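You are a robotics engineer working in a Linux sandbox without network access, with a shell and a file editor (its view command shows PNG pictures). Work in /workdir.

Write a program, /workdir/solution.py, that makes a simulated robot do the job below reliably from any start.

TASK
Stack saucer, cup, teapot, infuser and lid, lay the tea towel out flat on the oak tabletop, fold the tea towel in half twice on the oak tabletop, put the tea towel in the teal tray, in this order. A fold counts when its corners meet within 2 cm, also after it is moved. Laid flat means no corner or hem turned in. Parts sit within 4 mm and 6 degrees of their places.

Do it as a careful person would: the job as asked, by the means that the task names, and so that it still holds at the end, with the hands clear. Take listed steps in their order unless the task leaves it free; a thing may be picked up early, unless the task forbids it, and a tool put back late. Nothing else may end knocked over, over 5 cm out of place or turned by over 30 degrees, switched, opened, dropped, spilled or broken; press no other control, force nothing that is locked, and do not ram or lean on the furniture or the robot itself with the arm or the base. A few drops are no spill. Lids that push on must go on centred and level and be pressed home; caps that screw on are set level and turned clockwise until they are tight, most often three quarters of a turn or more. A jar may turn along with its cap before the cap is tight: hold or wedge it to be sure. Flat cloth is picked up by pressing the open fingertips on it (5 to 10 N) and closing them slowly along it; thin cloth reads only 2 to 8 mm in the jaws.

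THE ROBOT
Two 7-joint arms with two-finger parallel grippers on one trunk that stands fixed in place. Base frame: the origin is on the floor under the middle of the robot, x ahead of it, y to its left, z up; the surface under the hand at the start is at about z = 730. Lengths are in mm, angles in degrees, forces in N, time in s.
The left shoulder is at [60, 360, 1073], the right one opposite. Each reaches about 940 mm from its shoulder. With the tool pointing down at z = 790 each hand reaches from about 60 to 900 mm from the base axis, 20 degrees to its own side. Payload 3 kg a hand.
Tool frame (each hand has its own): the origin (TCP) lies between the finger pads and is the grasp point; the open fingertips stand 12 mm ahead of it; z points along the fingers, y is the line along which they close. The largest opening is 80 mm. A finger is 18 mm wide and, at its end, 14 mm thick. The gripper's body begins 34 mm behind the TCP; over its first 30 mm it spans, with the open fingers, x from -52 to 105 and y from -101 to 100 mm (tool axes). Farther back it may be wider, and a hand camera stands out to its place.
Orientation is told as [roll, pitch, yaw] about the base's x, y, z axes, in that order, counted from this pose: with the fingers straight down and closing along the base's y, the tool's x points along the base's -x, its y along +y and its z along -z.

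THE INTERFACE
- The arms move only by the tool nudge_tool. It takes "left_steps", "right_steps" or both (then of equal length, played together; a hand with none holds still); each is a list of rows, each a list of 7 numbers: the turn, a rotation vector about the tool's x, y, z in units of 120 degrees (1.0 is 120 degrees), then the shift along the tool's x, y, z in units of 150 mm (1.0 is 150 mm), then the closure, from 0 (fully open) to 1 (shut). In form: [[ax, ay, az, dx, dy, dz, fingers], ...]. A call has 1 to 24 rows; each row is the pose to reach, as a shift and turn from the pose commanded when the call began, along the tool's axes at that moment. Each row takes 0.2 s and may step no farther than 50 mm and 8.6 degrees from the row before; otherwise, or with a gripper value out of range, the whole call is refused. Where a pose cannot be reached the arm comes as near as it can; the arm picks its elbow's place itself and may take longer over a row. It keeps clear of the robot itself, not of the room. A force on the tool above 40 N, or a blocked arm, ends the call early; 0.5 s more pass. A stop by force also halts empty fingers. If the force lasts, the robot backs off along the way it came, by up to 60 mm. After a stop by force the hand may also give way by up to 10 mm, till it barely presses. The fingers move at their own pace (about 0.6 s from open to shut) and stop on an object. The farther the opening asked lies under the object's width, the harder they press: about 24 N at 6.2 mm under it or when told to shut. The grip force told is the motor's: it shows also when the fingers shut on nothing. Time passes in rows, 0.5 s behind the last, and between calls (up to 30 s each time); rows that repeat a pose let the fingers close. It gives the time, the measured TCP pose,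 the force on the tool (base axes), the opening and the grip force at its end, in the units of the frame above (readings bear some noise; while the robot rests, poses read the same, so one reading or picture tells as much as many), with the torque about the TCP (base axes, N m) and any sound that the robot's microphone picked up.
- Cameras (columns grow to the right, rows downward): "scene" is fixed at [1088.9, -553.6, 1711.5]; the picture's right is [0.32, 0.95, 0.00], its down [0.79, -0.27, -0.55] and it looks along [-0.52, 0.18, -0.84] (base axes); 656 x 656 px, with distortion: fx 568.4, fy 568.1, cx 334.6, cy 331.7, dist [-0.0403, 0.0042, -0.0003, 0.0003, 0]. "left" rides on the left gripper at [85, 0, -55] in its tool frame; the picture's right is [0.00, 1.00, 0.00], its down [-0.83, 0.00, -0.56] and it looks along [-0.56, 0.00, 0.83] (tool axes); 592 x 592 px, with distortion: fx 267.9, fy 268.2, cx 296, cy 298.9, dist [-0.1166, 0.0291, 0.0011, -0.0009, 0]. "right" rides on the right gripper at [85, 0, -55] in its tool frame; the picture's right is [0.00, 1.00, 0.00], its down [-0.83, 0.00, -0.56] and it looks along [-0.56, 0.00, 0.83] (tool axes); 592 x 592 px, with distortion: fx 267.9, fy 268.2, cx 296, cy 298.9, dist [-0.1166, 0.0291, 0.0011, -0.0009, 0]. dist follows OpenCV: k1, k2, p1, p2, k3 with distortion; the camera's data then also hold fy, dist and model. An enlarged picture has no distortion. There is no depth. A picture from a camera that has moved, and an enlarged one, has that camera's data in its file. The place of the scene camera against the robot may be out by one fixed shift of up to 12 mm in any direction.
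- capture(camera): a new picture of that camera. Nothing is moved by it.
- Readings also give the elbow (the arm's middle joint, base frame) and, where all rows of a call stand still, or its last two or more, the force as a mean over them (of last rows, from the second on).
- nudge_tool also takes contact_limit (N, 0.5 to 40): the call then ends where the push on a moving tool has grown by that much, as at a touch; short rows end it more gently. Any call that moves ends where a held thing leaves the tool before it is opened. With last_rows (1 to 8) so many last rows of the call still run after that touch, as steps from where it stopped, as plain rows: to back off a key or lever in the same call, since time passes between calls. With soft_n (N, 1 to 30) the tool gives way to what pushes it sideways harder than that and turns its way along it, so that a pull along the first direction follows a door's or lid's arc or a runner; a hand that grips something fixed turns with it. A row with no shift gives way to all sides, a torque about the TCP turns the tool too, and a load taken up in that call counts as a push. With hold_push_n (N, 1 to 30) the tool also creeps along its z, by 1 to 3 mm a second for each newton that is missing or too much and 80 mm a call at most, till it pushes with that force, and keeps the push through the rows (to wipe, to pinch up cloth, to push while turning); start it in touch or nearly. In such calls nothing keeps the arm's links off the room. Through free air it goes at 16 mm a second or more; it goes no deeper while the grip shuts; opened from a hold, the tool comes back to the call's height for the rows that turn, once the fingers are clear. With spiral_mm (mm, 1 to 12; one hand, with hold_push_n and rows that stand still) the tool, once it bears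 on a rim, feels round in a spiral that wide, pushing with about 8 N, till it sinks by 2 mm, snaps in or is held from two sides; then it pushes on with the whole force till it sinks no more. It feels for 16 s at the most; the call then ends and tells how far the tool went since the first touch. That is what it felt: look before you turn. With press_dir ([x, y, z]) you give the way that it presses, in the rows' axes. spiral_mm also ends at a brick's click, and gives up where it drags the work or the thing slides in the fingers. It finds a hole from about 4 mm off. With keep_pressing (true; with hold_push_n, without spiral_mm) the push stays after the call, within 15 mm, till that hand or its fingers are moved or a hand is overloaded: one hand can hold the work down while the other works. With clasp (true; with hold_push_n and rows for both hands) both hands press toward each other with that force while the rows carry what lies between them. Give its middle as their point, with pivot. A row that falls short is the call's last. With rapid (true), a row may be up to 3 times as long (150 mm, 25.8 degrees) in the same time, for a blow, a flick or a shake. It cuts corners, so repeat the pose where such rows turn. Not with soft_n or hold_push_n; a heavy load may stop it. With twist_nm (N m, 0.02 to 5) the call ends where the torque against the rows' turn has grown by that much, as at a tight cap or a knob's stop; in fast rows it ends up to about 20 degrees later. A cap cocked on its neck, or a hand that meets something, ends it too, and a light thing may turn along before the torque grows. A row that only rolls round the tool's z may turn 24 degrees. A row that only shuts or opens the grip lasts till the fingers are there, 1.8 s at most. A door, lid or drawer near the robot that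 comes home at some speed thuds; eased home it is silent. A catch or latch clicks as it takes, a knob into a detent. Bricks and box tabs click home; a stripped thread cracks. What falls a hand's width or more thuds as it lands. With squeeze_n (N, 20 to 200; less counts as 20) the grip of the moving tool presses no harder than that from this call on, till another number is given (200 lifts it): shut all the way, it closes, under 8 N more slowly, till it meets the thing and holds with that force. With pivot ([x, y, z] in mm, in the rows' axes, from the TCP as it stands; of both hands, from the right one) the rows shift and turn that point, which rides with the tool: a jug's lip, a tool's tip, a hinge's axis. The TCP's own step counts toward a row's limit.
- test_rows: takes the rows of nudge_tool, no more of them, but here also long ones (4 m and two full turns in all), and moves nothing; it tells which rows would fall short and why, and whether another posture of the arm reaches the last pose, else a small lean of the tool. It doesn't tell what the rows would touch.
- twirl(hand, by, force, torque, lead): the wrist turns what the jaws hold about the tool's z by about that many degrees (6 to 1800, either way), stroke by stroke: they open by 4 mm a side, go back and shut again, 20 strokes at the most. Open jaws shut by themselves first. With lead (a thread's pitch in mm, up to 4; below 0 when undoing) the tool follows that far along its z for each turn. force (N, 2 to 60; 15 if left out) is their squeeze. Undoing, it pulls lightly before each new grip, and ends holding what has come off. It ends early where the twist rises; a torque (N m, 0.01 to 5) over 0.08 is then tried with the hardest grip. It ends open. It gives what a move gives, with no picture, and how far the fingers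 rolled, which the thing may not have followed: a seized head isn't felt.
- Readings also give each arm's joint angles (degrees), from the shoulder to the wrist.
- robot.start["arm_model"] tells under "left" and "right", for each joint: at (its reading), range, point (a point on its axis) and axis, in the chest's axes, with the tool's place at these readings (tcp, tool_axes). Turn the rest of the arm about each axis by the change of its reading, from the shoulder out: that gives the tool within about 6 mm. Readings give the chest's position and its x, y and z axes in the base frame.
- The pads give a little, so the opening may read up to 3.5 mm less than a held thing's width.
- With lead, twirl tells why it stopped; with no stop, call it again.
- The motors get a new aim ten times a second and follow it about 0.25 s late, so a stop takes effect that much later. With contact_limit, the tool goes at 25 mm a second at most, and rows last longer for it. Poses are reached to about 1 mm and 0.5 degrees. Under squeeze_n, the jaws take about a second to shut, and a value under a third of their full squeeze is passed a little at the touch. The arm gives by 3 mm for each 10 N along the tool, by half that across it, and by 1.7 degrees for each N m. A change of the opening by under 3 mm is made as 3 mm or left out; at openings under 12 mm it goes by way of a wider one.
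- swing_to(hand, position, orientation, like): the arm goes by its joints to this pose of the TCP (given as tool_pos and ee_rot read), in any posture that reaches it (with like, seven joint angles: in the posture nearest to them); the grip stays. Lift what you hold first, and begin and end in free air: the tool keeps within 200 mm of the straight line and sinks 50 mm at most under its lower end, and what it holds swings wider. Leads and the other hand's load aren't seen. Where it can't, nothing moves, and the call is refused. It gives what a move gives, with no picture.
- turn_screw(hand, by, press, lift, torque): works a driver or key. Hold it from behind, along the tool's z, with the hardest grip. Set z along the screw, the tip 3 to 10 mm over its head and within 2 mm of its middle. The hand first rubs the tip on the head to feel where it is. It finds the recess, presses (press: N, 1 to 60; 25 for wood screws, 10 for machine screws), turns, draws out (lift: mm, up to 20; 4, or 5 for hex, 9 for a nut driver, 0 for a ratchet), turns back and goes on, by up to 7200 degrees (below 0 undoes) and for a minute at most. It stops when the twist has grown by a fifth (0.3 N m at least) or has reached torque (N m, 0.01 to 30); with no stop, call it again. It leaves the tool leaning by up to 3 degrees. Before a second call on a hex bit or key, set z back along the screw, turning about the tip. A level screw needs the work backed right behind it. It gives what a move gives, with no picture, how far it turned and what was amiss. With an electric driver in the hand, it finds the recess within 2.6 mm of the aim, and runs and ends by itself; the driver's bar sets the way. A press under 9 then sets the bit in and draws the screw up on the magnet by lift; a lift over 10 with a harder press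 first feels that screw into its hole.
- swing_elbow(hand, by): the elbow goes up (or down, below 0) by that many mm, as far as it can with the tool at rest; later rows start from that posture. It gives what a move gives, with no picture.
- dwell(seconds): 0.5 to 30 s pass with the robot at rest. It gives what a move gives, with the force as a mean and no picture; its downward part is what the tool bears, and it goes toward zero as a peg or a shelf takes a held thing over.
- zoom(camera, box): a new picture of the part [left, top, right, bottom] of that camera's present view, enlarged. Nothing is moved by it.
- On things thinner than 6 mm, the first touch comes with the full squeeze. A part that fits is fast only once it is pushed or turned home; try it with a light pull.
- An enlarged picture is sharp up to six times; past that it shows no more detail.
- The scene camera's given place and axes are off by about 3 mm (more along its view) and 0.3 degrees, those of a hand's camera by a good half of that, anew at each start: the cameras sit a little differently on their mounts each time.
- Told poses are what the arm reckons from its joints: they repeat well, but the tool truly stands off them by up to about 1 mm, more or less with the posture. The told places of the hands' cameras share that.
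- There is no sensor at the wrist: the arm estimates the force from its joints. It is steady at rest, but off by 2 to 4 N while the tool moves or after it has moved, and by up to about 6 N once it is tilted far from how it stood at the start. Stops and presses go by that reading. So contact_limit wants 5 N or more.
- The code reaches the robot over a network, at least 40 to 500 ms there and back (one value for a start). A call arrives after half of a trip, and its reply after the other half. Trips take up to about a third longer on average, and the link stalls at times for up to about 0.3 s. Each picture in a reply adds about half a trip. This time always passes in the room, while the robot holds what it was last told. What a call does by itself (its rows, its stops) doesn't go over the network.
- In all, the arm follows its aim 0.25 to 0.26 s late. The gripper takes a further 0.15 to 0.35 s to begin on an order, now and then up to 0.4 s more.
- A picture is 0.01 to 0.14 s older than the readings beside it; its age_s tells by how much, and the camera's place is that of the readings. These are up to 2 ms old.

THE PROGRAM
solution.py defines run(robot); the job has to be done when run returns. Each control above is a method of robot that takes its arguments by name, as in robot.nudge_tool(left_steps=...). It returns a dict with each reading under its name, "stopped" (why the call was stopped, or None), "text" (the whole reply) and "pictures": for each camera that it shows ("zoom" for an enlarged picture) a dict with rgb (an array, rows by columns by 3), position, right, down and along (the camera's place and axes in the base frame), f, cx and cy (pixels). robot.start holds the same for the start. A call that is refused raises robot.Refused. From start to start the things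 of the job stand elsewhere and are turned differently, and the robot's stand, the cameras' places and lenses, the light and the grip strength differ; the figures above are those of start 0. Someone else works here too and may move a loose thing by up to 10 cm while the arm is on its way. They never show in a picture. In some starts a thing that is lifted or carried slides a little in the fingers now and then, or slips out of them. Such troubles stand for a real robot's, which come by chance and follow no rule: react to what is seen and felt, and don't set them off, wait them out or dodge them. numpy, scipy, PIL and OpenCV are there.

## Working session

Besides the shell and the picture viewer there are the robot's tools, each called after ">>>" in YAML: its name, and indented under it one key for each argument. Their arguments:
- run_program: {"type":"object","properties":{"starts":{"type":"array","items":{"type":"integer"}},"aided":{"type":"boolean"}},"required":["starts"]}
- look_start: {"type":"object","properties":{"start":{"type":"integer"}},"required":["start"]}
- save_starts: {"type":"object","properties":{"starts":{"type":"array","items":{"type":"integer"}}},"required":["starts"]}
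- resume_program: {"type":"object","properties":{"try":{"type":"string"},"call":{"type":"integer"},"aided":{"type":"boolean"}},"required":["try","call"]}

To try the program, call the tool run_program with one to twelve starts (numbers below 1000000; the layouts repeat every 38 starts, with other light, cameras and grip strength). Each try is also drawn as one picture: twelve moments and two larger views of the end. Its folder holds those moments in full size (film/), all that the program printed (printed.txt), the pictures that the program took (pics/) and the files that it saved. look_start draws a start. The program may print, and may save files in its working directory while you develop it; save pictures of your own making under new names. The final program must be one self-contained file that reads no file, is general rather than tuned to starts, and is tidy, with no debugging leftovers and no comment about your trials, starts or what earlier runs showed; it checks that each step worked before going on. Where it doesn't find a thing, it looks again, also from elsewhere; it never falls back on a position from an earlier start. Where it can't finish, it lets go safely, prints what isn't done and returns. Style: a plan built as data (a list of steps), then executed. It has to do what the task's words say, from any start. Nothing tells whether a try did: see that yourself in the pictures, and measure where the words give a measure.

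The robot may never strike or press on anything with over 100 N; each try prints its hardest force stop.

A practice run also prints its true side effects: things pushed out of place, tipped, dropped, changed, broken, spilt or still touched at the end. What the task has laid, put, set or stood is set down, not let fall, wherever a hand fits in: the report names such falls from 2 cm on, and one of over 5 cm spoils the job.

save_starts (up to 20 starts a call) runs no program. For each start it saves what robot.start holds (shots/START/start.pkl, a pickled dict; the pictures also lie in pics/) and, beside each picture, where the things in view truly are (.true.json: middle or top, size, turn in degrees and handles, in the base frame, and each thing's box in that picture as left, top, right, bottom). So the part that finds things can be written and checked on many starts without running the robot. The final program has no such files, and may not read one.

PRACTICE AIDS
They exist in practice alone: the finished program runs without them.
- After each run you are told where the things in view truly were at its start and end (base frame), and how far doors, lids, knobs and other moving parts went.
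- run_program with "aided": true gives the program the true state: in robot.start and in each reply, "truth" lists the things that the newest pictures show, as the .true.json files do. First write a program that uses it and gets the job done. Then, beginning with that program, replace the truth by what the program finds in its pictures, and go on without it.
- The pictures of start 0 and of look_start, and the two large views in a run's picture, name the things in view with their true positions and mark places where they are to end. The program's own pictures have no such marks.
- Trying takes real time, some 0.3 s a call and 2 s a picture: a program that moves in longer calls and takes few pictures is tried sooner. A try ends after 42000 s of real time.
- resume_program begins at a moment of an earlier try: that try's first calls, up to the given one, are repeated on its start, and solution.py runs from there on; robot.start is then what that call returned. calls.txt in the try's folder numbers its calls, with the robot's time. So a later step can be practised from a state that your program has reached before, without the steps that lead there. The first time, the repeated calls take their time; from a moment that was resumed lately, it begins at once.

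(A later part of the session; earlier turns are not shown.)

```bash
cd /workdir; cat dev/towel.py
```

```text
# ---------------------------------------------------------------- laying the towel out

SHORT_SPAN = 295.0
CROWN = ((290.0, 290.0), (280.0, 238.0), (160.0, 185.0), (0.0, 105.0))
SPREAD = ((405.0, 425.0), (400.0, 392.0), (280.0, 320.0), (125.0, 170.0), (50.0, 100.0), (15.0, 50.0), (0.0, 28.0))


def pinching_cost(job, hand, points, spread):
    """A cost for how badly a hand could pinch at points that may turn out so far from these."""
    return (lacking(spare_reach(hand, at_height(points, TABLE_Z + 14.0)), spread)
            + lacking(clear_of_trays(job, points), spread + 30.0)
            + lacking(-job.table.outside(TABLE_HALF, points), spread + 10.0)
            + lacking(clear_of_china(job, points), spread + 70.0))


class Lays:
    """Ways for both hands to lay the towel down, moving square to the line between them with the cloth trailing.

    Each has the middle between the hands at its end, the heading from the left hand to the right one, and each
    hand's yaw against that line.
    """

    def __init__(self, *fields):
        self.fields = np.broadcast_arrays(*fields)
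        self.x, self.y, self.angle, self.side, *self.grips = self.fields

    def __getitem__(self, index):
        return Lays(*(field[index] for field in self.fields))

    def at(self, along, back, h=0.0):
        middle = np.stack([self.x, self.y, np.full_like(self.x, TABLE_Z + h)], -1)
        return middle + bearing(self.angle) * along + bearing(self.angle + 90.0 * self.side) * back

    def stages(self, span, path):
        return [{hand: (self.at(way * span / 2, back, h), self.angle + grip)
                 for hand, way, grip in zip(HANDS, (-1, 1), self.grips)} for back, h in path]


def lays_over(job, us, vs, angles, side):
    u, v, angle = (x.ravel() for x in np.meshgrid(us, vs, angles))
    return Lays(*job.table.at(u, v).T[:2], job.table.angle + angle, side, 0.0, 0.0)


def best_lay(job, what, lays, costs, span, path):
    """Chooses among lays with their costs, and with yaws that twist the cloth in the fingers little."""
    aim = job.rig.aim
    line = heading(aim["right"][0] - aim["left"][0])
    reach = sum(lacking(spare_reach(hand, p), -60.0, 20.0)
                for stage in lays.stages(span, path[::3]) for hand, (p, _) in stage.items())
    best = np.argsort(costs + reach)[:120, None, None]
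    twists = np.meshgrid(*[np.arange(-90.0, 91.0, 30.0)] * 2)
    lays = Lays(*lays[best].fields[:4], *(yaw_of(aim[hand][1]) - line + twist for hand, twist in zip(HANDS, twists)))
    stages = lays.stages(span, path)
    costs = costs[best] + sum((twist / 20.0) ** 2 for twist in twists) + sum(stage_cost(job, x) for x in stages) / 3
    for hand in HANDS:
        roll = wrist_roll(hand, *stages[0][hand]) - wrist_roll(hand, aim[hand][0], yaw_of(aim[hand][1]))
        costs += IMPOSSIBLE * (np.abs(roll) > 190.0)
    lift = raised(job, HANDS, 200.0)
    return lays[choose(job, what, costs, lambda index: [lift] + lays[index].stages(span, path))]


def hang_taut(job, lay, path, longest):
    """Lifts the towel to the start of a path and pulls it taut. Gives how far apart the hands then are."""
    span = norm(job.rig.aim["left"][0] - job.rig.aim["right"][0])
    convey(job, [raised(job, HANDS, 200.0)] + lay.stages(np.clip(span - 15.0, 205.0, longest - 70.0), path[:1]))
    return stretch(job, longest)


def across_line(pinches, line):
    """Ways to pinch, with a cost where the pleat would not run along a line."""
    return [(cost + 12.0 * np.sin(np.radians(yaw - heading(line))) ** 2, point, yaw) for cost, point, yaw in pinches]


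def take_two(job, pairs):
    """Pinches the best of some pairs (cost, tip, tip) with both hands. Tells whether they got to one."""
    options = []
    for cost, *tips in pairs:
        for order in (tips, tips[::-1]):
            line = order[1].point - order[0].point
            ways = {hand: across_line(tip.pinches, line) for hand, tip in zip(HANDS, order)}
            turned = lacking(70.0, abs(wrap(heading(line) - job.table.angle + 90.0)), 4.0)
            lifted = crowding(*(arm_balls(hand, tip.point + UP * 200.0, -UP, heading(line)) for hand, tip in zip(HANDS, order)))
            options += [(cost + more + turned + lifted, poses) for more, poses in press_pairs(job, ways, 40.0)]
    try:
        poses = reachable(job, [option for option in options if option[0] < 300.0], 40.0)
    except Failed:
        return False
    if not pinch(job, poses, 40.0):
        raise Failed("the towel was not gripped by both hands")
    return True


def shift_tip(job, outline, tips):
    """Draws one of two tips to where both hands can take the pair."""
    places = job.table.grid(260.0, 170.0, 20.0).reshape(-1, 3)
    options = []
    for (moved, staying), taker, hand in product((tips, tips[::-1]), HANDS, HANDS):
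        apart, yaw = norm(places - staying.point), heading(places - staying.point)
        turned = np.abs(wrap(yaw + 180.0 * (taker == "left") - job.table.angle + 90.0))
        costs = pinching_cost(job, taker, places, 15.0) + pinching_cost(job, other(taker), staying.point, 0.0)
        costs += pinching_cost(job, hand, places, 0.0) + lacking(55.0, turned, 4.0)
        costs += lacking(apart, 240.0) + lacking(370.0, apart) + norm(places - moved.point) / 50.0
        costs += lacking(arm_gap(arm_balls(taker, places + UP * 14.0, -UP, yaw),
                                 arm_balls(other(taker), staying.point + UP * 14.0, -UP, yaw)), 100.0)
        place = places[np.argmin(costs)]
        swing = np.clip(wrap(heading(place - outline.middle) - heading(moved.point - outline.middle)), -90.0, 90.0)
        for cost, poses in press_poses(job, hand, moved.pinches, 40.0):
            p, axes = poses[hand]
            stages = [{hand: (at_height(q, TABLE_Z + h), yaw_of(axes) + turned)}
                      for q, h, turned in ((p, 70.0, 0.0), (place, 70.0, swing), (place, 22.0, swing))]
            options.append((costs.min() + cost + sum(stage_cost(job, stage) for stage in stages), poses, stages))
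    poses = reachable(job, options, 40.0)
    if not pinch(job, poses, 40.0):
        raise Failed("the towel was not gripped")
    stages = next(stages for _, some, stages in options if some is poses)
    note('shift', [job.table.local(list(stage.values())[0][0]) for stage in stages])
    convey(job, stages, step=30.0)
    release(job, list(poses))


def lay_crown(job):
    """Pulls two far-apart tips taut and trails the corners that hang between them on the table.

    Gives the hand that is to let go, and where the corner next to the other hand should lie.
    """
    def taking_costs(lays):
        costs = []
        for hand, way in zip(HANDS, (1, -1)):
            corner = lays.at(way * 80.0, 150.0)
            keeper = lays.stages(430.0, CROWN)[-1][other(hand)]
            costs.append(pinching_cost(job, hand, corner, 45.0) + 4.0 * job.rig.width(other(hand))
                         + lacking(-job.table.outside(TABLE_HALF, lays.at(way * 80.0, 250.0)), 10.0)
                         + stage_cost(job, {hand: (corner + UP * 14.0, lays.angle), other(hand): keeper}) / 2)
        return np.array(costs)

    lays = lays_over(job, np.arange(-130.0, 161.0, 24.0), np.arange(-160.0, 61.0, 20.0), np.arange(-150.0, -29.0, 15.0), -1.0)
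    costs = taking_costs(lays).min(0) + np.abs(wrap(lays.angle - job.table.angle + 90.0)) / 10.0
    for (back, h), along in product(CROWN, np.linspace(-230.0, 230.0, 9)):
        hem = lays.at(along, back, h - min(h, 222.0, 380.0 - 1.45 * abs(along)))
        costs += lacking(clear_of_china(job, hem), 35.0, 6.0)
    lay = best_lay(job, "hang the towel by its diagonal", lays, costs, 440.0, CROWN)
    span = hang_taut(job, lay, CROWN, 475.0) - 8.0
    shake(job, lay, span, CROWN)
    convey(job, lay.stages(span, CROWN), step=30.0)
    index = np.argmin(taking_costs(lay))
    return HANDS[index], lay.at((1, -1)[index] * 80.0, 150.0)


def take_next_corner(job, hand, place):
    """Lets a hand go and pinches with it the corner that lies near a place."""
    held = at_height(job.rig.aim[other(hand)][0], TABLE_Z)
    for _ in range(2):
        release(job, [hand])
        tips = Outline([job.look(place, 340.0)], job.table).tips()
        note('tips', job.table.local(place), [(job.table.local(tip.point)[:2].astype(int), int(tip.angle)) for tip in tips], 'towel')
        ways = [(cost + norm(tip.point - place) / 4.0 + abs(tip.angle - 90.0) / 4.0, point, yaw)
                for tip in tips if 130.0 < norm(tip.point - held) < 300.0 and norm(tip.point - place) < 150.0
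                for cost, point, yaw in across_line(tip.pinches, tip.point - held)]
        if pinch(job, reachable(job, press_poses(job, hand, ways, 40.0), 40.0), 40.0):
            return
    raise Failed("the towel's next corner was not gripped")


def lane(job):
    """The line between the trays, as a place along the table's v, that the towel is best laid along."""
    lines = job.table.at(np.linspace(-270.0, 120.0, 14), np.arange(-120.0, 120.0, 2.0)[:, None])
    costs = lacking(clear_of_trays(job, lines).min(1), TOWEL[1] / 2 + 45.0, 20.0)
    costs += lacking(clear_of_trays(job, lines).min(1), TOWEL[1] / 2 + 10.0, 1.0)
    reach = [lacking(spare_reach(hand, lines[:, end] + UP * 14.0), 5.0, 6.0) for hand in HANDS for end in (1, -2)]
    return job.table.local(lines[np.argmin(costs + np.minimum(reach[0] + reach[3], reach[1] + reach[2])), 0])[1]


def spread(job):
    """Draws the towel by the two held corners onto the table, till they are past its near edge."""
    middle = lane(job)
    lays = lays_over(job, np.arange(-380.0, -279.0, 12.5), middle + np.arange(-60.0, 16.0, 15.0), -90.0, 1.0)
    u, v, _ = job.table.local(lays.at(0.0, 0.0)).T
    costs = (u - u.min()) / 3.0 + np.abs(v - middle) / 3.0
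    costs += lacking(clear_of_trays(job, job.table.at(-100.0, v)), TOWEL[1] / 2 + 10.0, 3.0)
    lay = best_lay(job, "spread the towel", lays, costs, 235.0, SPREAD)
    span = hang_taut(job, lay, SPREAD, SHORT_SPAN + 10.0)
    if span > SHORT_SPAN:
        raise Failed("the hands did not have a short edge of the towel")
    shake(job, lay, span - 6.0, SPREAD)
    convey(job, lay.stages(span - 6.0, SPREAD), step=30.0)
    job.towel = lay.at(0.0, 230.0)


def draw_onto_table(job):
    """Lets the held corners drop over the table's edge and draws the towel back up by its far end."""
    goal = job.table.at(TOWEL[0] - TABLE_HALF[0] - 8.0, lane(job))
    hand = min(HANDS, key=lambda hand: -min(spare_reach(hand, p + UP * 14.0) for p in (goal, goal - job.table.u * 100.0)))
    release(job, [hand])
    outline = Outline([job.look(job.towel, 400.0)], job.table)
    note('laid', outline, 'towel')
    u, v, _ = job.table.local(outline.rim).T
    if u.max() < -170.0:
        raise Failed("too little of the towel lay on the table")
    far = u > u.max() - 90.0
    middle = (v[far].min() + v[far].max()) / 2
    point = job.table.at(np.median(u[far & (np.abs(v - middle) < 50.0)]) - 20.0, middle)
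    options = []
    for cost, poses in press_poses(job, hand, [(0.0, goal, job.table.angle)], OPEN):
        p, axes = poses[hand]
        start = at_height(point, p[2])
        options.append((cost + job.pose_cost(hand, start, axes, OPEN, job.posts()), {hand: (start, axes)}))
    poses = reachable(job, options, OPEN)
    press(job, poses, OPEN, 4.0, False)
    release(job, [other(hand)])
    job.park(other(hand))
    job.rig.move(hand, (job.rig.aim[hand][0] + goal - point,), (), step=12.0, hold_push_n=4.0,
                 press_dir=[float(x) for x in -poses[hand][1][2]])
    release(job, [hand], OPEN)
    job.towel = goal - job.table.u * 180.0


def set_down_cloth(job):
    """Opens the hands, after laying whatever cloth they hold on the free part of the table."""
    holders = sorted((hand for hand in HANDS if job.holds(hand)), key=lambda hand: spare_reach(hand, job.table.at(-100.0, 0.0, 50.0)))
    release(job, [hand for hand in HANDS if hand not in holders[-1:] and job.rig.gap[hand] < OPEN], OPEN)
    for hand in holders[-1:]:
        job.park(other(hand))
        ends = job.table.grid(200.0, 120.0, 20.0)[:, :, None]
        yaws = yaw_of(job.rig.aim[hand][1]) + np.array([0.0, -60.0, 60.0])
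        stages = [{hand: (ends + job.table.u * u + UP * h, yaws)} for u, h in ((160.0, 470.0), (150.0, 330.0), (0.0, 35.0))]
        costs = sum(stage_cost(job, stage) for stage in stages) + norm(ends - job.table.at(-150.0, -20.0)) / 5.0
        costs += lacking(clear_of_china(job, ends), 130.0) + lacking(-job.table.outside(TABLE_HALF, ends), 80.0)
        lift = raised(job, [hand], 300.0)
        index = choose(job, "set the towel down", costs, lambda i: [lift] + [candidate(i, costs.shape, x) for x in stages])
        job.rig.play(legs_through(job, [lift] + [candidate(index, costs.shape, stage) for stage in stages]), step=35.0)
        job.towel = at_height(job.rig.aim[hand][0], TABLE_Z) + job.table.u * 80.0
        release(job, [hand], OPEN)


def near_corners(job, outline):
    """Pairs of tips, with costs, that could be the corners at the near end of a towel that lies mostly open."""
    pairs = []
    for a, b in combinations(outline.tips(), 2):
        (along, across, _), depth = np.abs(job.table.local(a.point) - job.table.local(b.point)), (outline.middle - (a.point + b.point) / 2) @ job.table.u
        if outline.area > 0.5 * TOWEL.prod() and 150.0 < across < 300.0 and along < 0.6 * across and depth > 90.0:
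            pairs.append(((abs(across - TOWEL[1]) + abs(a.angle - 90.0) + abs(b.angle - 90.0) + 2 * abs(depth - 196.0)) / 3.0, a, b))
    return sorted(pairs, key=lambda pair: pair[0])[:2]


def far_tips(outline):
    """The pairs of tips, with costs, that lie farthest apart."""
    pairs = sorted(((norm(a.point - b.point), a, b) for a, b in combinations(outline.tips(), 2)), key=lambda pair: -pair[0])
    if not pairs:
        raise Failed("the towel shows no tips")
    return [(2.0 * (pairs[0][0] - apart), a, b) for apart, a, b in pairs[:2] if apart > 0.85 * pairs[0][0]]


def open_out(job, outline):
    """One round of getting a short edge into the hands and spreading the towel by it."""
    if not take_two(job, near_corners(job, outline)):
        pairs = far_tips(outline)
        if not take_two(job, pairs):
            return shift_tip(job, outline, pairs[0][1:])
        take_next_corner(job, *lay_crown(job))
    spread(job)
    draw_onto_table(job)


def is_flat(job, outline):
    frame, size = outline.box(job.table.angle)
    corners, deepest = outline.dents(frame, size)
    note('flat', job.table.local(frame.centre), frame.angle - job.table.angle, size, corners, deepest, 'towel')
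    return np.all(size > TOWEL - 9.0) and corners.max() < 10.0 and deepest < 10.0


# ---------------------------------------------------------------- folding

def fold_lengthwise(job):
    """Lifts the towel by both ends of its middle line and lays it down sideways."""
    outline = job.outline
    frame, size = outline.box(job.table.angle)
    ends = [frame.at(u, outline.edges_across(frame, u * 0.92).mean()) for u in (22.0 - size[0] / 2, size[0] / 2 - 22.0)]
    angle = heading(ends[1] - ends[0])
    poses = reachable(job, [option for near in HANDS for option in press_pairs(
        job, {near: [(0.0, ends[0], angle)], other(near): [(0.0, ends[1], angle)]}, 60.0)], 60.0)
    if not pinch(job, poses, 60.0):
        raise Failed("the towel's ends were not gripped")
    creases, sides = np.arange(20.0, 121.0, 10.0)[:, None], np.array([1.0, -1.0])

    def lay(crease, side):
        return [{hand: (at_height(p, TABLE_Z + h) + frame.v * np.asarray((crease - back) * side)[..., None], yaw_of(axes))
                 for hand, (p, axes) in poses.items()} for back, h in ((140, 170), (130, 135), (50, 65), (0, 22))]

    costs = sum(stage_cost(job, stage) for stage in lay(creases, sides)) + ((creases - 70.0) / 20.0) ** 2
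    lift = raised(job, HANDS, 170.0)
    i, j = choose(job, "lay the fold down", costs, lambda i: [lift] + lay(creases[i[0], 0], sides[i[1]]))
    convey(job, [lift], step=30.0)
    convey(job, lay(creases[i, 0], sides[j]), step=25.0)
    release(job, HANDS)
    job.towel = frame.at(0.0, (creases[i, 0] - 60.0) * sides[j])
    job.outline = see_towel(job, closely=True)
    frame, size = job.outline.box(job.table.angle)
    note('fold1', sides[j], job.table.local(frame.centre), frame.angle - job.table.angle, size, [np.diff(job.outline.edges_across(frame, u)) for u in (-160, 160)], 'towel')


def take_with_one_hand(job, point, yaw, gap, stages_of):
    """Pinches the towel at a point with the hand that can best go on through stages. Gives those."""
    options = []
    for hand in HANDS:
        for cost, poses in press_poses(job, hand, [(0.0, point, yaw)], gap):
            options.append((cost + sum(stage_cost(job, x) for x in stages_of(hand, yaw_of(poses[hand][1]))), poses))
    poses = reachable(job, options, gap)
    if not pinch(job, poses, gap, 8.0):
        raise Failed("the towel was not gripped")
    (hand, (_, axes)), = poses.items()
    return hand, stages_of(hand, yaw_of(axes))


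def fold_across(job):
    """Lifts the folded strip by its middle and lays it down toward the robot."""
    frame, size = job.outline.box(job.table.angle)
    middle = frame.at(0.0, 0.0)

    def stages_of(hand, yaw):
        return [{hand: (frame.at(u, 0.0, h), yaw)}
                for u, h in ((0, 120), (0, 235), (110, 225), (100, 185), (-10, 100), (-75, 50), (-95, 24))]

    hand, stages = take_with_one_hand(job, middle, frame.angle + 90.0, OPEN, stages_of)
    convey(job, stages[:2], step=30.0)
    convey(job, stages[2:], step=25.0)
    release(job, [hand])
    job.outline = see_towel(job, closely=True)
    frame, size = job.outline.box(job.table.angle)
    note('fold2', job.table.local(frame.centre), frame.angle - job.table.angle, size, 'towel')


def put_away(job):
    """Takes the packet by its last crease and lays it in the tray."""
    job.tray = find_tray([job.look(job.tray.centre, 330.0)], job.table, tealness, TRAY_HALF, TRAY_RIM) or job.tray
    frame, size = job.outline.box(job.table.angle)
    tray = Frame(job.tray.centre, frame.angle + wrap(job.tray.angle - frame.angle, 180.0))

    def stages_of(hand, yaw):
        turned = yaw + tray.angle - frame.angle
        return ([{hand: (frame.at(u - size[0] / 2, 0.0, h), yaw)} for u, h in ((30, 60), (110, 160), (170, 245))]
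                + [{hand: (tray.at(100.0 - 170.0 * s, 0.0, 24.0 + 170.0 * h), turned)}
                   for s, h in ((0.0, 1.3), (0.03, 1.1), (0.1, 0.9), (0.55, 0.45), (0.85, 0.15), (1.0, 0.0))])

    hand, stages = take_with_one_hand(job, frame.at(18.0 - size[0] / 2, 0.0), frame.angle + 90.0, 60.0, stages_of)
    convey(job, stages[:4], step=30.0)
    convey(job, stages[4:], step=20.0)
    release(job, [hand], 60.0)
    job.towel = tray.centre
    job.outline = see_towel(job)
    note('tray', job.tray.outside(TRAY_HALF, job.outline.rim).max(), 'towel')
```

```bash
cd /workdir; cat dev/e20.py dev/dbg.py dev/mock.py dev/ik.py dev/top.py
```

```text
IDX = [1, 3, 26, 7, 2, 10, 9, 12, 19, 6, 17, 13, 0, 32]
def setup(job):
    rig = job.rig; T = lambda n: truth(rig, n)
    t = T('oak tabletop'); job.table = tb = Frame(np.array(t['top'], float), t['yaw'] + 90)
    t = TRUTH.get('basket'); job.tray = Frame(np.array(t['top'], float), t['yaw'] + 90) if t else Frame(tb.at(-80, -300), tb.angle)
    job.tea_tray = Frame(tb.at(-71, 278), tb.angle); z = 4.
    for p in PARTS: job.placings[p] = Placing(tb.at(-176, 230, z), UP, tb.angle); z += p.seat
    job.placings[SAUCER] = Placing(tb.at(-176, 230, 4.), UP); job.towel = tb.at(-50, 0)
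    job.placings[Part('other', 110., 72., 0, (), ())] = Placing(tb.at(0, 290, 4.), UP)
def air(job, tag):
    rig = job.rig; C = corners(rig, False); a, b = rig.pose('left')[0], rig.pose('right')[0]; f = Frame(a, heading(b - a))
    L = f.local(C) - [0, 0, a[2] - TABLE_Z]
    log('   > air', tag, 'span %.0f' % norm(a - b), str(L.astype(int).tolist()).replace(' ', ''), [int(norm(C[i] - C[(i + 1) % 4])) for i in range(4)])
def snap(job):
    c = (job.rig.aim['left'][0] + job.rig.aim['right'][0]) / 2 - UP * 150
    x, y = View(job.rig.robot.start['pictures']['scene']).project(c); x, y = np.clip([x, y], 150, 505)
    job.rig.call('zoom', camera='scene', box=[int(x - 150), int(y - 150), int(x + 150), int(y + 150)])
def rapid(job, lay, span, places):
    legs = [{h: (p, leant_for_reach(h, p, y)) for h, (p, y) in st.items()} for st in lay.stages(span, places)]
    job.rig.play(legs, step=149., swing=25., rapid=True)
NS = [0]
def shake(job, lay, span, path):
    k = IDX.index(START) if START in IDX else 1
    B, H = path[0]; convey(job, lay.stages(span - 4, path[:1])); air(job, 'plain'); NS[0] += 1
    if NS[0] > 3: return
    snap(job)
    if k % 3 == 2: return
    for kind in 'V' if path is CROWN else ('VH', 'HV')[k % 3]:
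        if kind == 'V': rapid(job, lay, span - 4, [(B, H + d) for d in (0, 145, 145, 0, 0, 145, 145, 0, 0, 0)])
        else: rapid(job, lay, span - 4, [(B - d, H) for d in (145, 290, 290, 145, 0, 0, 145, 290, 290, 145, 0, 0, 0, 0, 0, 0)])
        air(job, kind)
    snap(job)
def run(robot):
    job = Job(robot); JOB.append(job); setup(job); spreads = 0
    try:
        for it in range(6):
            o = see_towel(job); note('STATE', it, job.rig.reading['time_s'])
            if is_flat(job, o) or job.rig.reading['time_s'] > 290: break
            try: open_out(job, o)
            except Failed as e:
                note('FAILED', e)
                try: set_down_cloth(job)
                except Failed as e: note('FAILED again', e); release(job, HANDS, OPEN)
    except Exception:
        import traceback; log(traceback.format_exc())


# ---- development only
import os, pickle, re, sys
START = int(re.search(r'start(\d+)', os.getcwd()).group(1)) if re.search(r'start(\d+)', os.getcwd()) else -1
LOG = open('log.txt', 'a', buffering=1) if START >= 0 else sys.stdout
TRUTH = {}
JOB = []
NCALL = [0]
def log(*a): print(*a, file=LOG)
def r1(v): return np.round(np.asarray(v, float), 1).tolist()
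STD = ('time_s', 'left_', 'right_', 'chest', 'left joints', 'right joints')
_call = Rig.call
def _logged(self, control, **kw):
    t = time.time()
    if not TRUTH:
        for th in self.robot.start.get('truth') or []: TRUTH[th['name']] = th
    rep = _call(self, control, **kw); NCALL[0] += 1
    for th in rep.get('truth') or []: TRUTH[th['name']] = th
    s = '#%d %s' % (NCALL[0], control)
    if control in ('nudge_tool', 'swing_to', 'dwell'):
        for h in HANDS:
            if h+'_steps' in kw or kw.get('hand') == h:
                s += ' %s[%d] %s %s F%s w%.1f/%.0f' % (h[0].upper(), len(kw.get(h+'_steps', [])), rep[h+'_tool_pos'], rep[h+'_ee_rot'], rep.get(h+'_mean force', rep[h+'_wrist_force']), rep[h+'_width'], rep[h+'_finger_force'])
        s += ' t=%s' % rep['time_s']
    else: s += ' %s' % kw.get('camera', '')
    if control == 'test_rows' and not any('would fall' in k for k in rep): return rep
    if control in ('capture', 'zoom'):
        pic = list(rep['pictures'].values())[0]
        os.makedirs('shots', exist_ok=True)
        cv2.imwrite('shots/%03d.png' % NCALL[0], np.asarray(pic['rgb'])[..., ::-1])
        pickle.dump(dict(pic={k: v for k, v in pic.items() if k != 'rgb'}, truth=dict(TRUTH), camera=kw['camera'], control=control,
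                         cast=self.cast.get(kw['camera']), reading={k: v for k, v in self.reading.items() if k not in ('pictures', 'text', 'truth', 'arm_model')}), open('shots/%03d.pkl' % NCALL[0], 'wb'))
    extra = [l for l in rep.get('text', '').split('\n') if l and not l.startswith(STD)] if control not in ('capture', 'zoom') else []
    log(s, 'real=%.0f' % (time.time()-t), ('STOP ' + str(rep['stopped'])) if rep.get('stopped') else '', *[e for e in extra if e != rep.get('stopped')])
    return rep
Rig.call = _logged
def truth(rig, name):
    if not TRUTH:
        for th in rig.robot.start.get('truth') or []: TRUTH[th['name']] = th
    return TRUTH[name]
def corners(rig, say=True):
    t = truth(rig, 'tea towel'); C = np.array(t['own_corners'])
    if say: log('   towel', C.astype(int).tolist(), t['lies_open'], t['top_z'], 'sides', [int(norm(C[i]-C[(i+1) % 4])) for i in range(4)])
    return C

NAMES = dict(saucer='blue-rimmed saucer', cup='wide teacup', teapot='little teapot', infuser='tea infuser', lid='teapot lid')
def fmt(a):
    if isinstance(a, Part):
        t = TRUTH.get(NAMES[a.name])
        if not t: return a.name
        c = np.array(t['centre'], float)-(14*bearing(t['yaw']) if a is CUP else 0)
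        return '%s[true %s y%d t%d]' % (a.name, r1(c), t['yaw'], t['tilt'])
    if isinstance(a, Placing): return 'foot%s tilt%s h%.0f' % (r1(a.foot), r1(np.degrees(a.axis[:2])), a.handle)
    if isinstance(a, Frame): return 'frame%s %.1f' % (r1(a.centre[:2]), a.angle)
    if isinstance(a, View): return ''
    if isinstance(a, Outline): return 'outline(%.0f%% sure %.2f)' % (a.area/TOWEL.prod()*100, a.sure.mean())
    if isinstance(a, str) and a == 'towel':
        t = TRUTH.get('tea towel')
        if not t or not JOB or not JOB[0].table: return a
        return 'TRUE%s %s' % (str([np.round(JOB[0].table.local(c)).astype(int).tolist() for c in t['own_corners']]).replace(' ', ''), t['lies_open'])
    if isinstance(a, (float, np.floating)): return '%.2f' % a
    if isinstance(a, np.ndarray): return str(r1(a))
    if isinstance(a, (tuple, list)): return '(' + ' '.join(fmt(x) for x in a) + ')'
    return str(a)
def note(*a): log('   >', *[fmt(x) for x in a])
# smoke test of solution.py on a kinematics-free mock robot: python dev/mock.py START [-v]
import sys, pickle, json, inspect as insp, numpy as np, cv2, time
from scipy.spatial.transform import Rotation
G={'__name__':'sol'}; exec(compile(open('/workdir/solution.py').read(),'solution.py','exec'),G)
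globals().update({k:G[k] for k in ('Frame','TOOL_DOWN','CAMERA_AT','CAMERA_AXES','UP','Placing','PARTS','bearing','norm','unit','at_height')})
N=int(sys.argv[1]); S=pickle.load(open('/workdir/shots/%d/start.pkl'%N,'rb')); T={}
for c in ('scene','left','right'):
    d=json.load(open('/workdir/shots/%d/pics/000_%s.true.json'%(N,c)))
    for t in (d if isinstance(d,list) else d['things']): T[t['name']]=t
t=T['oak tabletop']; TB=Frame(np.array(t.get('top',t.get('centre')),float),t['yaw']+90)
def rect(u,v,a,b): return TB.at(u+np.array([-a,a,a,-a])/2,v+np.array([-b,-b,b,b])/2)
class Mock:
    class Refused(Exception): pass
    def __init__(s):
        s.start=dict(S,truth=list(T.values())); s.r={k:v for k,v in S.items() if k not in('pictures','truth')}; s.t=0; s.state='heap'; s.rounds=0; s.calls=0
        s.pose={h:(np.array(S[h+'_tool_pos'],float),Rotation.from_euler('xyz',S[h+'_ee_rot'],degrees=True).as_matrix()@TOOL_DOWN) for h in('left','right')}
    def reply(s,stopped=None,**k):
        for h,(p,a) in s.pose.items(): s.r[h+'_tool_pos']=p.round(2).tolist(); s.r[h+'_ee_rot']=Rotation.from_matrix(a@TOOL_DOWN).as_euler('xyz',degrees=True).round(2).tolist()
        s.r['time_s']=round(s.t,1); s.calls+=1; return dict(s.r,stopped=stopped,text='',**k)
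    def frames(s): return {f.function:f.frame.f_locals for f in insp.stack(0)}
    def nudge_tool(s,**k):
        F=s.frames(); stopped=None
        for h in('left','right'):
            rows=k.get(h+'_steps')
            if not rows: continue
            R=np.array(rows); assert 1<=len(R)<=24 and R.shape[1]==7 and np.isfinite(R).all()
            assert norm(np.diff(np.vstack([np.zeros(3),R[:,3:6]*150]),axis=0)).max()<=(150.01 if k.get('rapid') else 50.01)
            q=Rotation.from_rotvec(np.vstack([np.zeros(3),R[:,:3]*120]),degrees=True); d=(q[:-1].inv()*q[1:]).as_rotvec(degrees=True)
            assert np.all((norm(d)<(25.8 if k.get('rapid') else 8.61))|((norm(d[:,:2])<1e-3)&(norm(d)<24))),d
            p,a=s.pose[h]; r=R[-1].copy()
            if 'stretch' in F: stopped='touch'; r[3:6]*=max(0,1-(30 if F['stretch']['longest']>400 else 60)/2/norm(r[3:6]*150))
            if 'lower' in F and 'contact_limit' in k: stopped='touch'; r[3:6]*=1-F['lower']['beyond']/norm(r[3:6]*150)
            p,a=p+a@r[3:6]*150,a@q[-1].as_matrix()
            if 'hold_push_n' in k: p=at_height(p,744.)
            s.pose[h]=(p,a); w=80*(1-r[6]); part=next((f['part'] for f in F.values() if isinstance(f.get('part'),G['Part'])),None)
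            s.r[h+'_width']=w if w>1 else part.jaws[1] if part and part.jaws else 2.0
        s.t+=0.2*len(R)+0.8
        if 'release' in F and F['release']['hands']: s.dropped=s.pose[F['release']['hands'][0]][0]
        if 'spread' in F and 'stretch' in F: s.rounds+=1
        for name in('shift_tip','spread','draw_onto_table','fold_lengthwise','fold_across','put_away'):
            if name in F and 'release' in F: s.state=name
        return s.reply(stopped)
    def test_rows(s,**k):
        assert all(len(v)<=24 for v in k.values()); return {'text':''}
    def dwell(s,**k): return s.reply()
    def towel(s):
        F=s.frames()
        if 'take_next_corner' in F:
            f=F['take_next_corner']; tip=at_height(f['place'],730); p=at_height(f['held'],730); w=np.cross(UP,unit(p-tip))*np.sign(np.cross(p-tip,TB.u)[2])*150
            return np.array([tip,p,tip+w])
        if 'draw_onto_table' in F:
            f=F['draw_onto_table']; return rect(TB.local(f['job'].towel)[0]-60,TB.local(f['job'].towel)[1],392,270)
        if s.state=='shift_tip': return np.array([TB.at(-105,-75),TB.at(-20,-20),TB.at(-40,70),at_height(s.dropped,730)+unit(at_height(s.dropped-TB.at(-50,30),0))*25,TB.at(-110,10)])
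        if s.state=='draw_onto_table' and s.rounds==1: return np.array([TB.at(-276,-150),TB.at(60,-150),TB.at(116,-90),TB.at(116,120),TB.at(-276,120)])
        return {'heap':TB.at([-70,-105,-20,80,-10],[30,-75,-40,100,70]),'spread':rect(-150,0,272,270),'draw_onto_table':rect(-80,14 if N==4 else -28,392,270),'fold_lengthwise':rect(-70,0,392,134),'fold_across':rect(-80,0,194,134),'put_away':rect(-80,-300,194,134)}[s.state]
    def capture(s,camera,name=None):
        pic=dict(S['pictures'][camera])
        if camera!='scene':
            p,a=s.pose[camera]; ax=CAMERA_AXES@a.T; pic.update(position=p+a@CAMERA_AT,right=ax[0],down=ax[1],along=ax[2])
        n=pic['rgb'].shape[0]; px=np.stack(np.meshgrid(np.arange(n),np.arange(n)),-1).reshape(-1,1,2).astype(np.float32)
        xy=cv2.undistortPoints(px,np.array([[pic['f'],0,pic['cx']],[0,pic['fy'],pic['cy']],[0,0,1]]),np.array(pic['dist'],float))[:,0]
        ray=np.c_[xy,np.ones(len(xy))]@np.array([pic['right'],pic['down'],pic['along']]); o=np.array(pic['position'])
        rgb=np.full((n*n,3),90,np.uint8)
        for poly,h,col in((rect(0,0,572,840),0,(185,144,98)),(rect(-71,278,350,240),14,(150,95,62)),(rect(-80,-300,250,182),35,(50,125,125)),(s.towel(),2,(190,200,70))):
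            P=o+ray*((730+h-o[2])/np.minimum(ray[:,2:],-1e-3)); m=np.zeros((1500,1500),np.uint8)
            cv2.fillPoly(m,[((poly[:,:2]+[200,900])*16).astype(np.int32)],1,shift=4); ij=np.clip(np.round(P[:,:2]+[200,900]),0,1499).astype(int)
            rgb[m[ij[:,1],ij[:,0]]>0]=col
        pic['rgb']=rgb.reshape(n,n,3); return s.reply(pictures={name or camera:pic})
    def zoom(s,camera,box): return s.capture(camera,'zoom')
AT=[(-176,230),(-41,230),(47,307),(-106,353),(-193,353)]
G['search_parts']=lambda views,parts,table,taken=():{p:Placing(TB.at(*AT[PARTS.index(p)],4.),UP) for p in parts}
G['handle_heading']=lambda v,p,pl: pl.handle or TB.angle+90
G['fit_part']=lambda v,p,g,search=6.:(Placing(g.foot.copy(),g.axis,g.handle),0.7)
G['mark_match']=lambda *a,**k:0.9
if 'log' in G:
    cv2.imwrite=lambda *a:None; G['os'].makedirs=lambda *a,**k:None; G['open']=lambda *a:open('/dev/null','wb')
    G['log']=lambda *a: print(*[(str(x)[-700:] if 'Traceback' in str(x) else str(x))[:1500 if 'Traceback' in str(x) else 200] for x in a]) if '-v' in sys.argv or any(k in ' '.join(map(str,a)) for k in('FAILED','Traceback')) else None
m=Mock(); t=time.time(); G['run'](m); print(N,'state',m.state,'sim s',round(m.t),'calls',m.calls,'cpu %.0f'%(time.time()-t))
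exec(open('/workdir/dev/ld.py').read())
S0=pickle.load(open('/workdir/shots/3/start.pkl','rb')); M=S0['arm_model']; CH=np.array([0,0,1073.])
def fk(h,q):
    m=M[h]; R=np.eye(3); t=np.zeros(3); P=[];A=[]
    for a,p,d in zip(np.array(m['axis']),np.array(m['point']),np.array(q)-m['at']):
        P.append(R@p+t+CH); A.append(R@a); r=turn(a,d); t=t+R@(p-r@p); R=R@r
    return R@m['tcp']+t+CH, R@np.array(m['tool_axes']).T, np.array(P), np.array(A)
def ik(h,q,p,axes,n=30):
    q=np.array(q,float); lo,hi=np.array(M[h]['range']).T
    for _ in range(n):
        c,R,P,A=fk(h,q); e=np.r_[(p-c)/300,Rotation.from_matrix(axes@R.T).as_rotvec()]
        J=np.vstack([np.cross(A,c-P).T/300,A.T]); Ji=J.T@np.linalg.inv(J@J.T+1e-3*np.eye(6))
        x=(q-(lo+hi)/2)/((hi-lo)/2); g=-0.05*x**5; g[2]-=0.003*x[2]
        q=np.clip(q+np.degrees(np.clip(Ji@e+(np.eye(7)-Ji@J)@g,-.2,.2)),lo,hi)
    c,R,P,A=fk(h,q); return q,norm(c-p),angle_between(R,axes),P
def follow(h,poses,q=None):
    q=M[h]['at'] if q is None else q; p0,a0=fk(h,q)[:2]; worst=0
    for p,a in poses:
        w=Rotation.from_matrix(a0.T@a).as_rotvec(); n=int(max(norm(p-p0)/60,norm(w)/0.2))+1
        for s in np.arange(1,n+1)/n:
            q,e,r,P=ik(h,q,p0+(p-p0)*s,a0@Rotation.from_rotvec(w*s).as_matrix(),5)
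        q,e,r,P=ik(h,q,p,a,10); worst=max(worst,e); p0,a0=p,a
    return q,worst,P
# top-down ortho crops of logged shots with true corners: python dev/top.py RUN_startN out cols shot...  (or 'tips')
exec(open('/workdir/dev/ld.py').read())
import re
def top(run,n,half=260,px=1.0,at=None):
    v,d=shot(run,n); T=d['truth']; N=int(re.search(r'start(\d+)',glob.glob('/workdir/runs/%s'%run)[0]).group(1)); t=start(N%38)[1]['oak tabletop']
    tb=Frame(np.array(t.get('top',t.get('centre')),float),t['yaw']+90); C=np.array(T['tea towel']['own_corners'])
    mid=v.origin+v.axes[2]*(730-v.origin[2])/v.axes[2][2] if at is None else tb.at(*at)
    low=C[C[:,2]<745]
    if at is None and len(low): mid=low.mean(0)
    f=Frame(mid,tb.angle); P=f.grid(half,half,px,2.)[::-1,::-1]; im=np.ascontiguousarray(sample(v,P))
    for i,c in enumerate(C):
        g=v.origin+(c-v.origin)*(732-v.origin[2])/(c[2]-v.origin[2]); u,w,_=f.local(g); q=(int((half-w)/px),int((half-u)/px))
        if abs(q[0])<5000 and abs(q[1])<5000: cv2.circle(im,q,4,(255,0,0),1); cv2.putText(im,str(i),(q[0]+5,q[1]),0,0.45,(255,0,0),1)
    cv2.putText(im,'%d/%d'%(N,n),(3,14),0,0.5,(0,0,255),1); return im
def before(run,key):
    out=[];last=None
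    for l in open(glob.glob('/workdir/runs/%s/log.txt'%run)[0],errors='ignore'):
        m=re.match(r'#(\d+) (capture|zoom)',l)
        if m: last=int(m.group(1))
        if l.startswith('   > '+key): out.append(last)
    return out
if __name__=='__main__':
    key,cols,half,px,limit=sys.argv[1],int(sys.argv[2]),int(sys.argv[3]),float(sys.argv[4]),int(sys.argv[5]); ims=[]
    for run in sys.argv[6:]: ims+=[top(run+'/',n,half,px) if 0 else top(run,n,half,px) for n in before(run,key)[:limit]]
    save(tile(ims,cols))
```

```bash
cd /workdir/runs; ls | tail -14; cat 038_*/log.txt | grep test_rows | sed 's/^#[0-9]* //' | sed 's/[0-9.-]\+/N/g' | cut -c1-260 | sort | uniq -c | sort -rn | head -20; grep -h STOP 038_*/log.txt | sed 's/.*STOP//' | sed 's/[0-9.-]\+/N/g' | cut -c1-200 | sort | uniq -c | sort -rn | head
```

```text
037_start7
037_start9
038_start1
038_start10
038_start12
038_start13
038_start17
038_start19
038_start2
038_start26
038_start3
038_start6
038_start7
038_start9
     71 test_rows  real=N  left hand would fall short: row N (row N: the arm would meet the other arm; short by N mm and N degrees; another posture of the arm reaches the last pose)
     41 test_rows  real=N  left hand would fall short: row N, N, N, N, N (row N: joint N, N at its end (N is at the shoulder); short by N mm and N degrees; another posture of the arm reaches the last pose)
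     16 test_rows  real=N  left hand would fall short: row N, N, N, N, N (row N: joint N at its end (N is at the shoulder); short by N mm and N degrees; another posture of the arm reaches the last pose)
     11 test_rows  real=N  left hand would fall short: row N, N (row N: joint N, N at its end (N is at the shoulder); short by N mm and N degrees; another posture of the arm reaches the last pose)
      8 test_rows  real=N  left hand would fall short: row N, N (row N: joint N at its end (N is at the shoulder); short by N mm and N degrees; another posture of the arm reaches the last pose)
      5 test_rows  real=N  right hand would fall short: row N, N (row N: the arm would meet the other arm; short by N mm and N degrees; another posture of the arm reaches the last pose)
      5 test_rows  real=N  left hand would fall short: row N, N (row N: the arm would meet the other arm; short by N mm and N degrees; another posture of the arm reaches the last pose) right hand would fall short: row N, N (row N: joint N, N at its end (N is at the sh
      5 test_rows  real=N  left hand would fall short: row N, N (row N: the arm would meet the other arm; short by N mm and N degrees; another posture of the arm reaches the last pose)
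      4 test_rows  real=N  right hand would fall short: row N, N (row N: joint N, N at its end (N is at the shoulder); short by N mm and N degrees; another posture of the arm reaches the last pose)
      4 test_rows  real=N  left hand would fall short: row N, N, N, N, N (row N: the arm would meet the robot's body; short by N mm and N degrees; no clear posture reaches the last pose from here)
      4 test_rows  real=N  left hand would fall short: row N, N, N, N, N (row N: joint N at its end (N is at the shoulder); short by N mm and N degrees; no clear posture reaches the last pose from here)
      3 test_rows  real=N  left hand would fall short: row N (row N: the arm would meet the other arm; short by N mm and N degrees; no clear posture reaches the last pose from here; it does with the tool turned by [N, N, N] degrees about the base axes)
      3 test_rows  real=N  left hand would fall short: row N (row N: joint N, N at its end (N is at the shoulder); short by N mm and N degrees; another posture of the arm reaches the last pose)
      2 test_rows  real=N  right hand would fall short: row N, N (row N: joint N, N, N at its end (N is at the shoulder); short by N mm and N degrees; another posture of the arm reaches the last pose)
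      2 test_rows  real=N  right hand would fall short: row N, N (row N: joint N at its end (N is at the shoulder); short by N mm and N degrees; another posture of the arm reaches the last pose)
      2 test_rows  real=N  left hand would fall short: row N, N (row N: the arm would meet the robot's body; short by N mm and N degrees; another posture of the arm reaches the last pose)
      2 test_rows  real=N  left hand would fall short: row N, N (row N: joint N at its end (N is at the shoulder); short by N mm and N degrees; another posture of the arm reaches the last pose) right hand would fall short: row N, N (row N: joint N at its end (N is at 
      2 test_rows  real=N  left hand would fall short: row N (row N: the arm would meet the robot's body; short by N mm and N degrees; another posture of the arm reaches the last pose)
      1 test_rows  real=N  right hand would fall short: row N (row N: the arm would meet the other arm; short by N mm and N degrees; another posture of the arm reaches the last pose)
      1 test_rows  real=N  right hand would fall short: row N (row N: joint N, N at its end (N is at the shoulder); short by N mm and N degrees; another posture of the arm reaches the last pose)
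     24  stopped in row N (left hand): the force on the tool changed by as much as was asked; the commanded pose now lies on the row's line, as far along as the tool got
     11  stopped in row N (right hand): the force on the tool changed by as much as was asked; the commanded pose now lies on the row's line, as far along as the tool got
      7  stopped in row N (left hand): the held thing left the tool; the commanded pose is now the measured one
      4  stopped in row N (right hand): the held thing left the tool; the commanded pose is now the measured one
```

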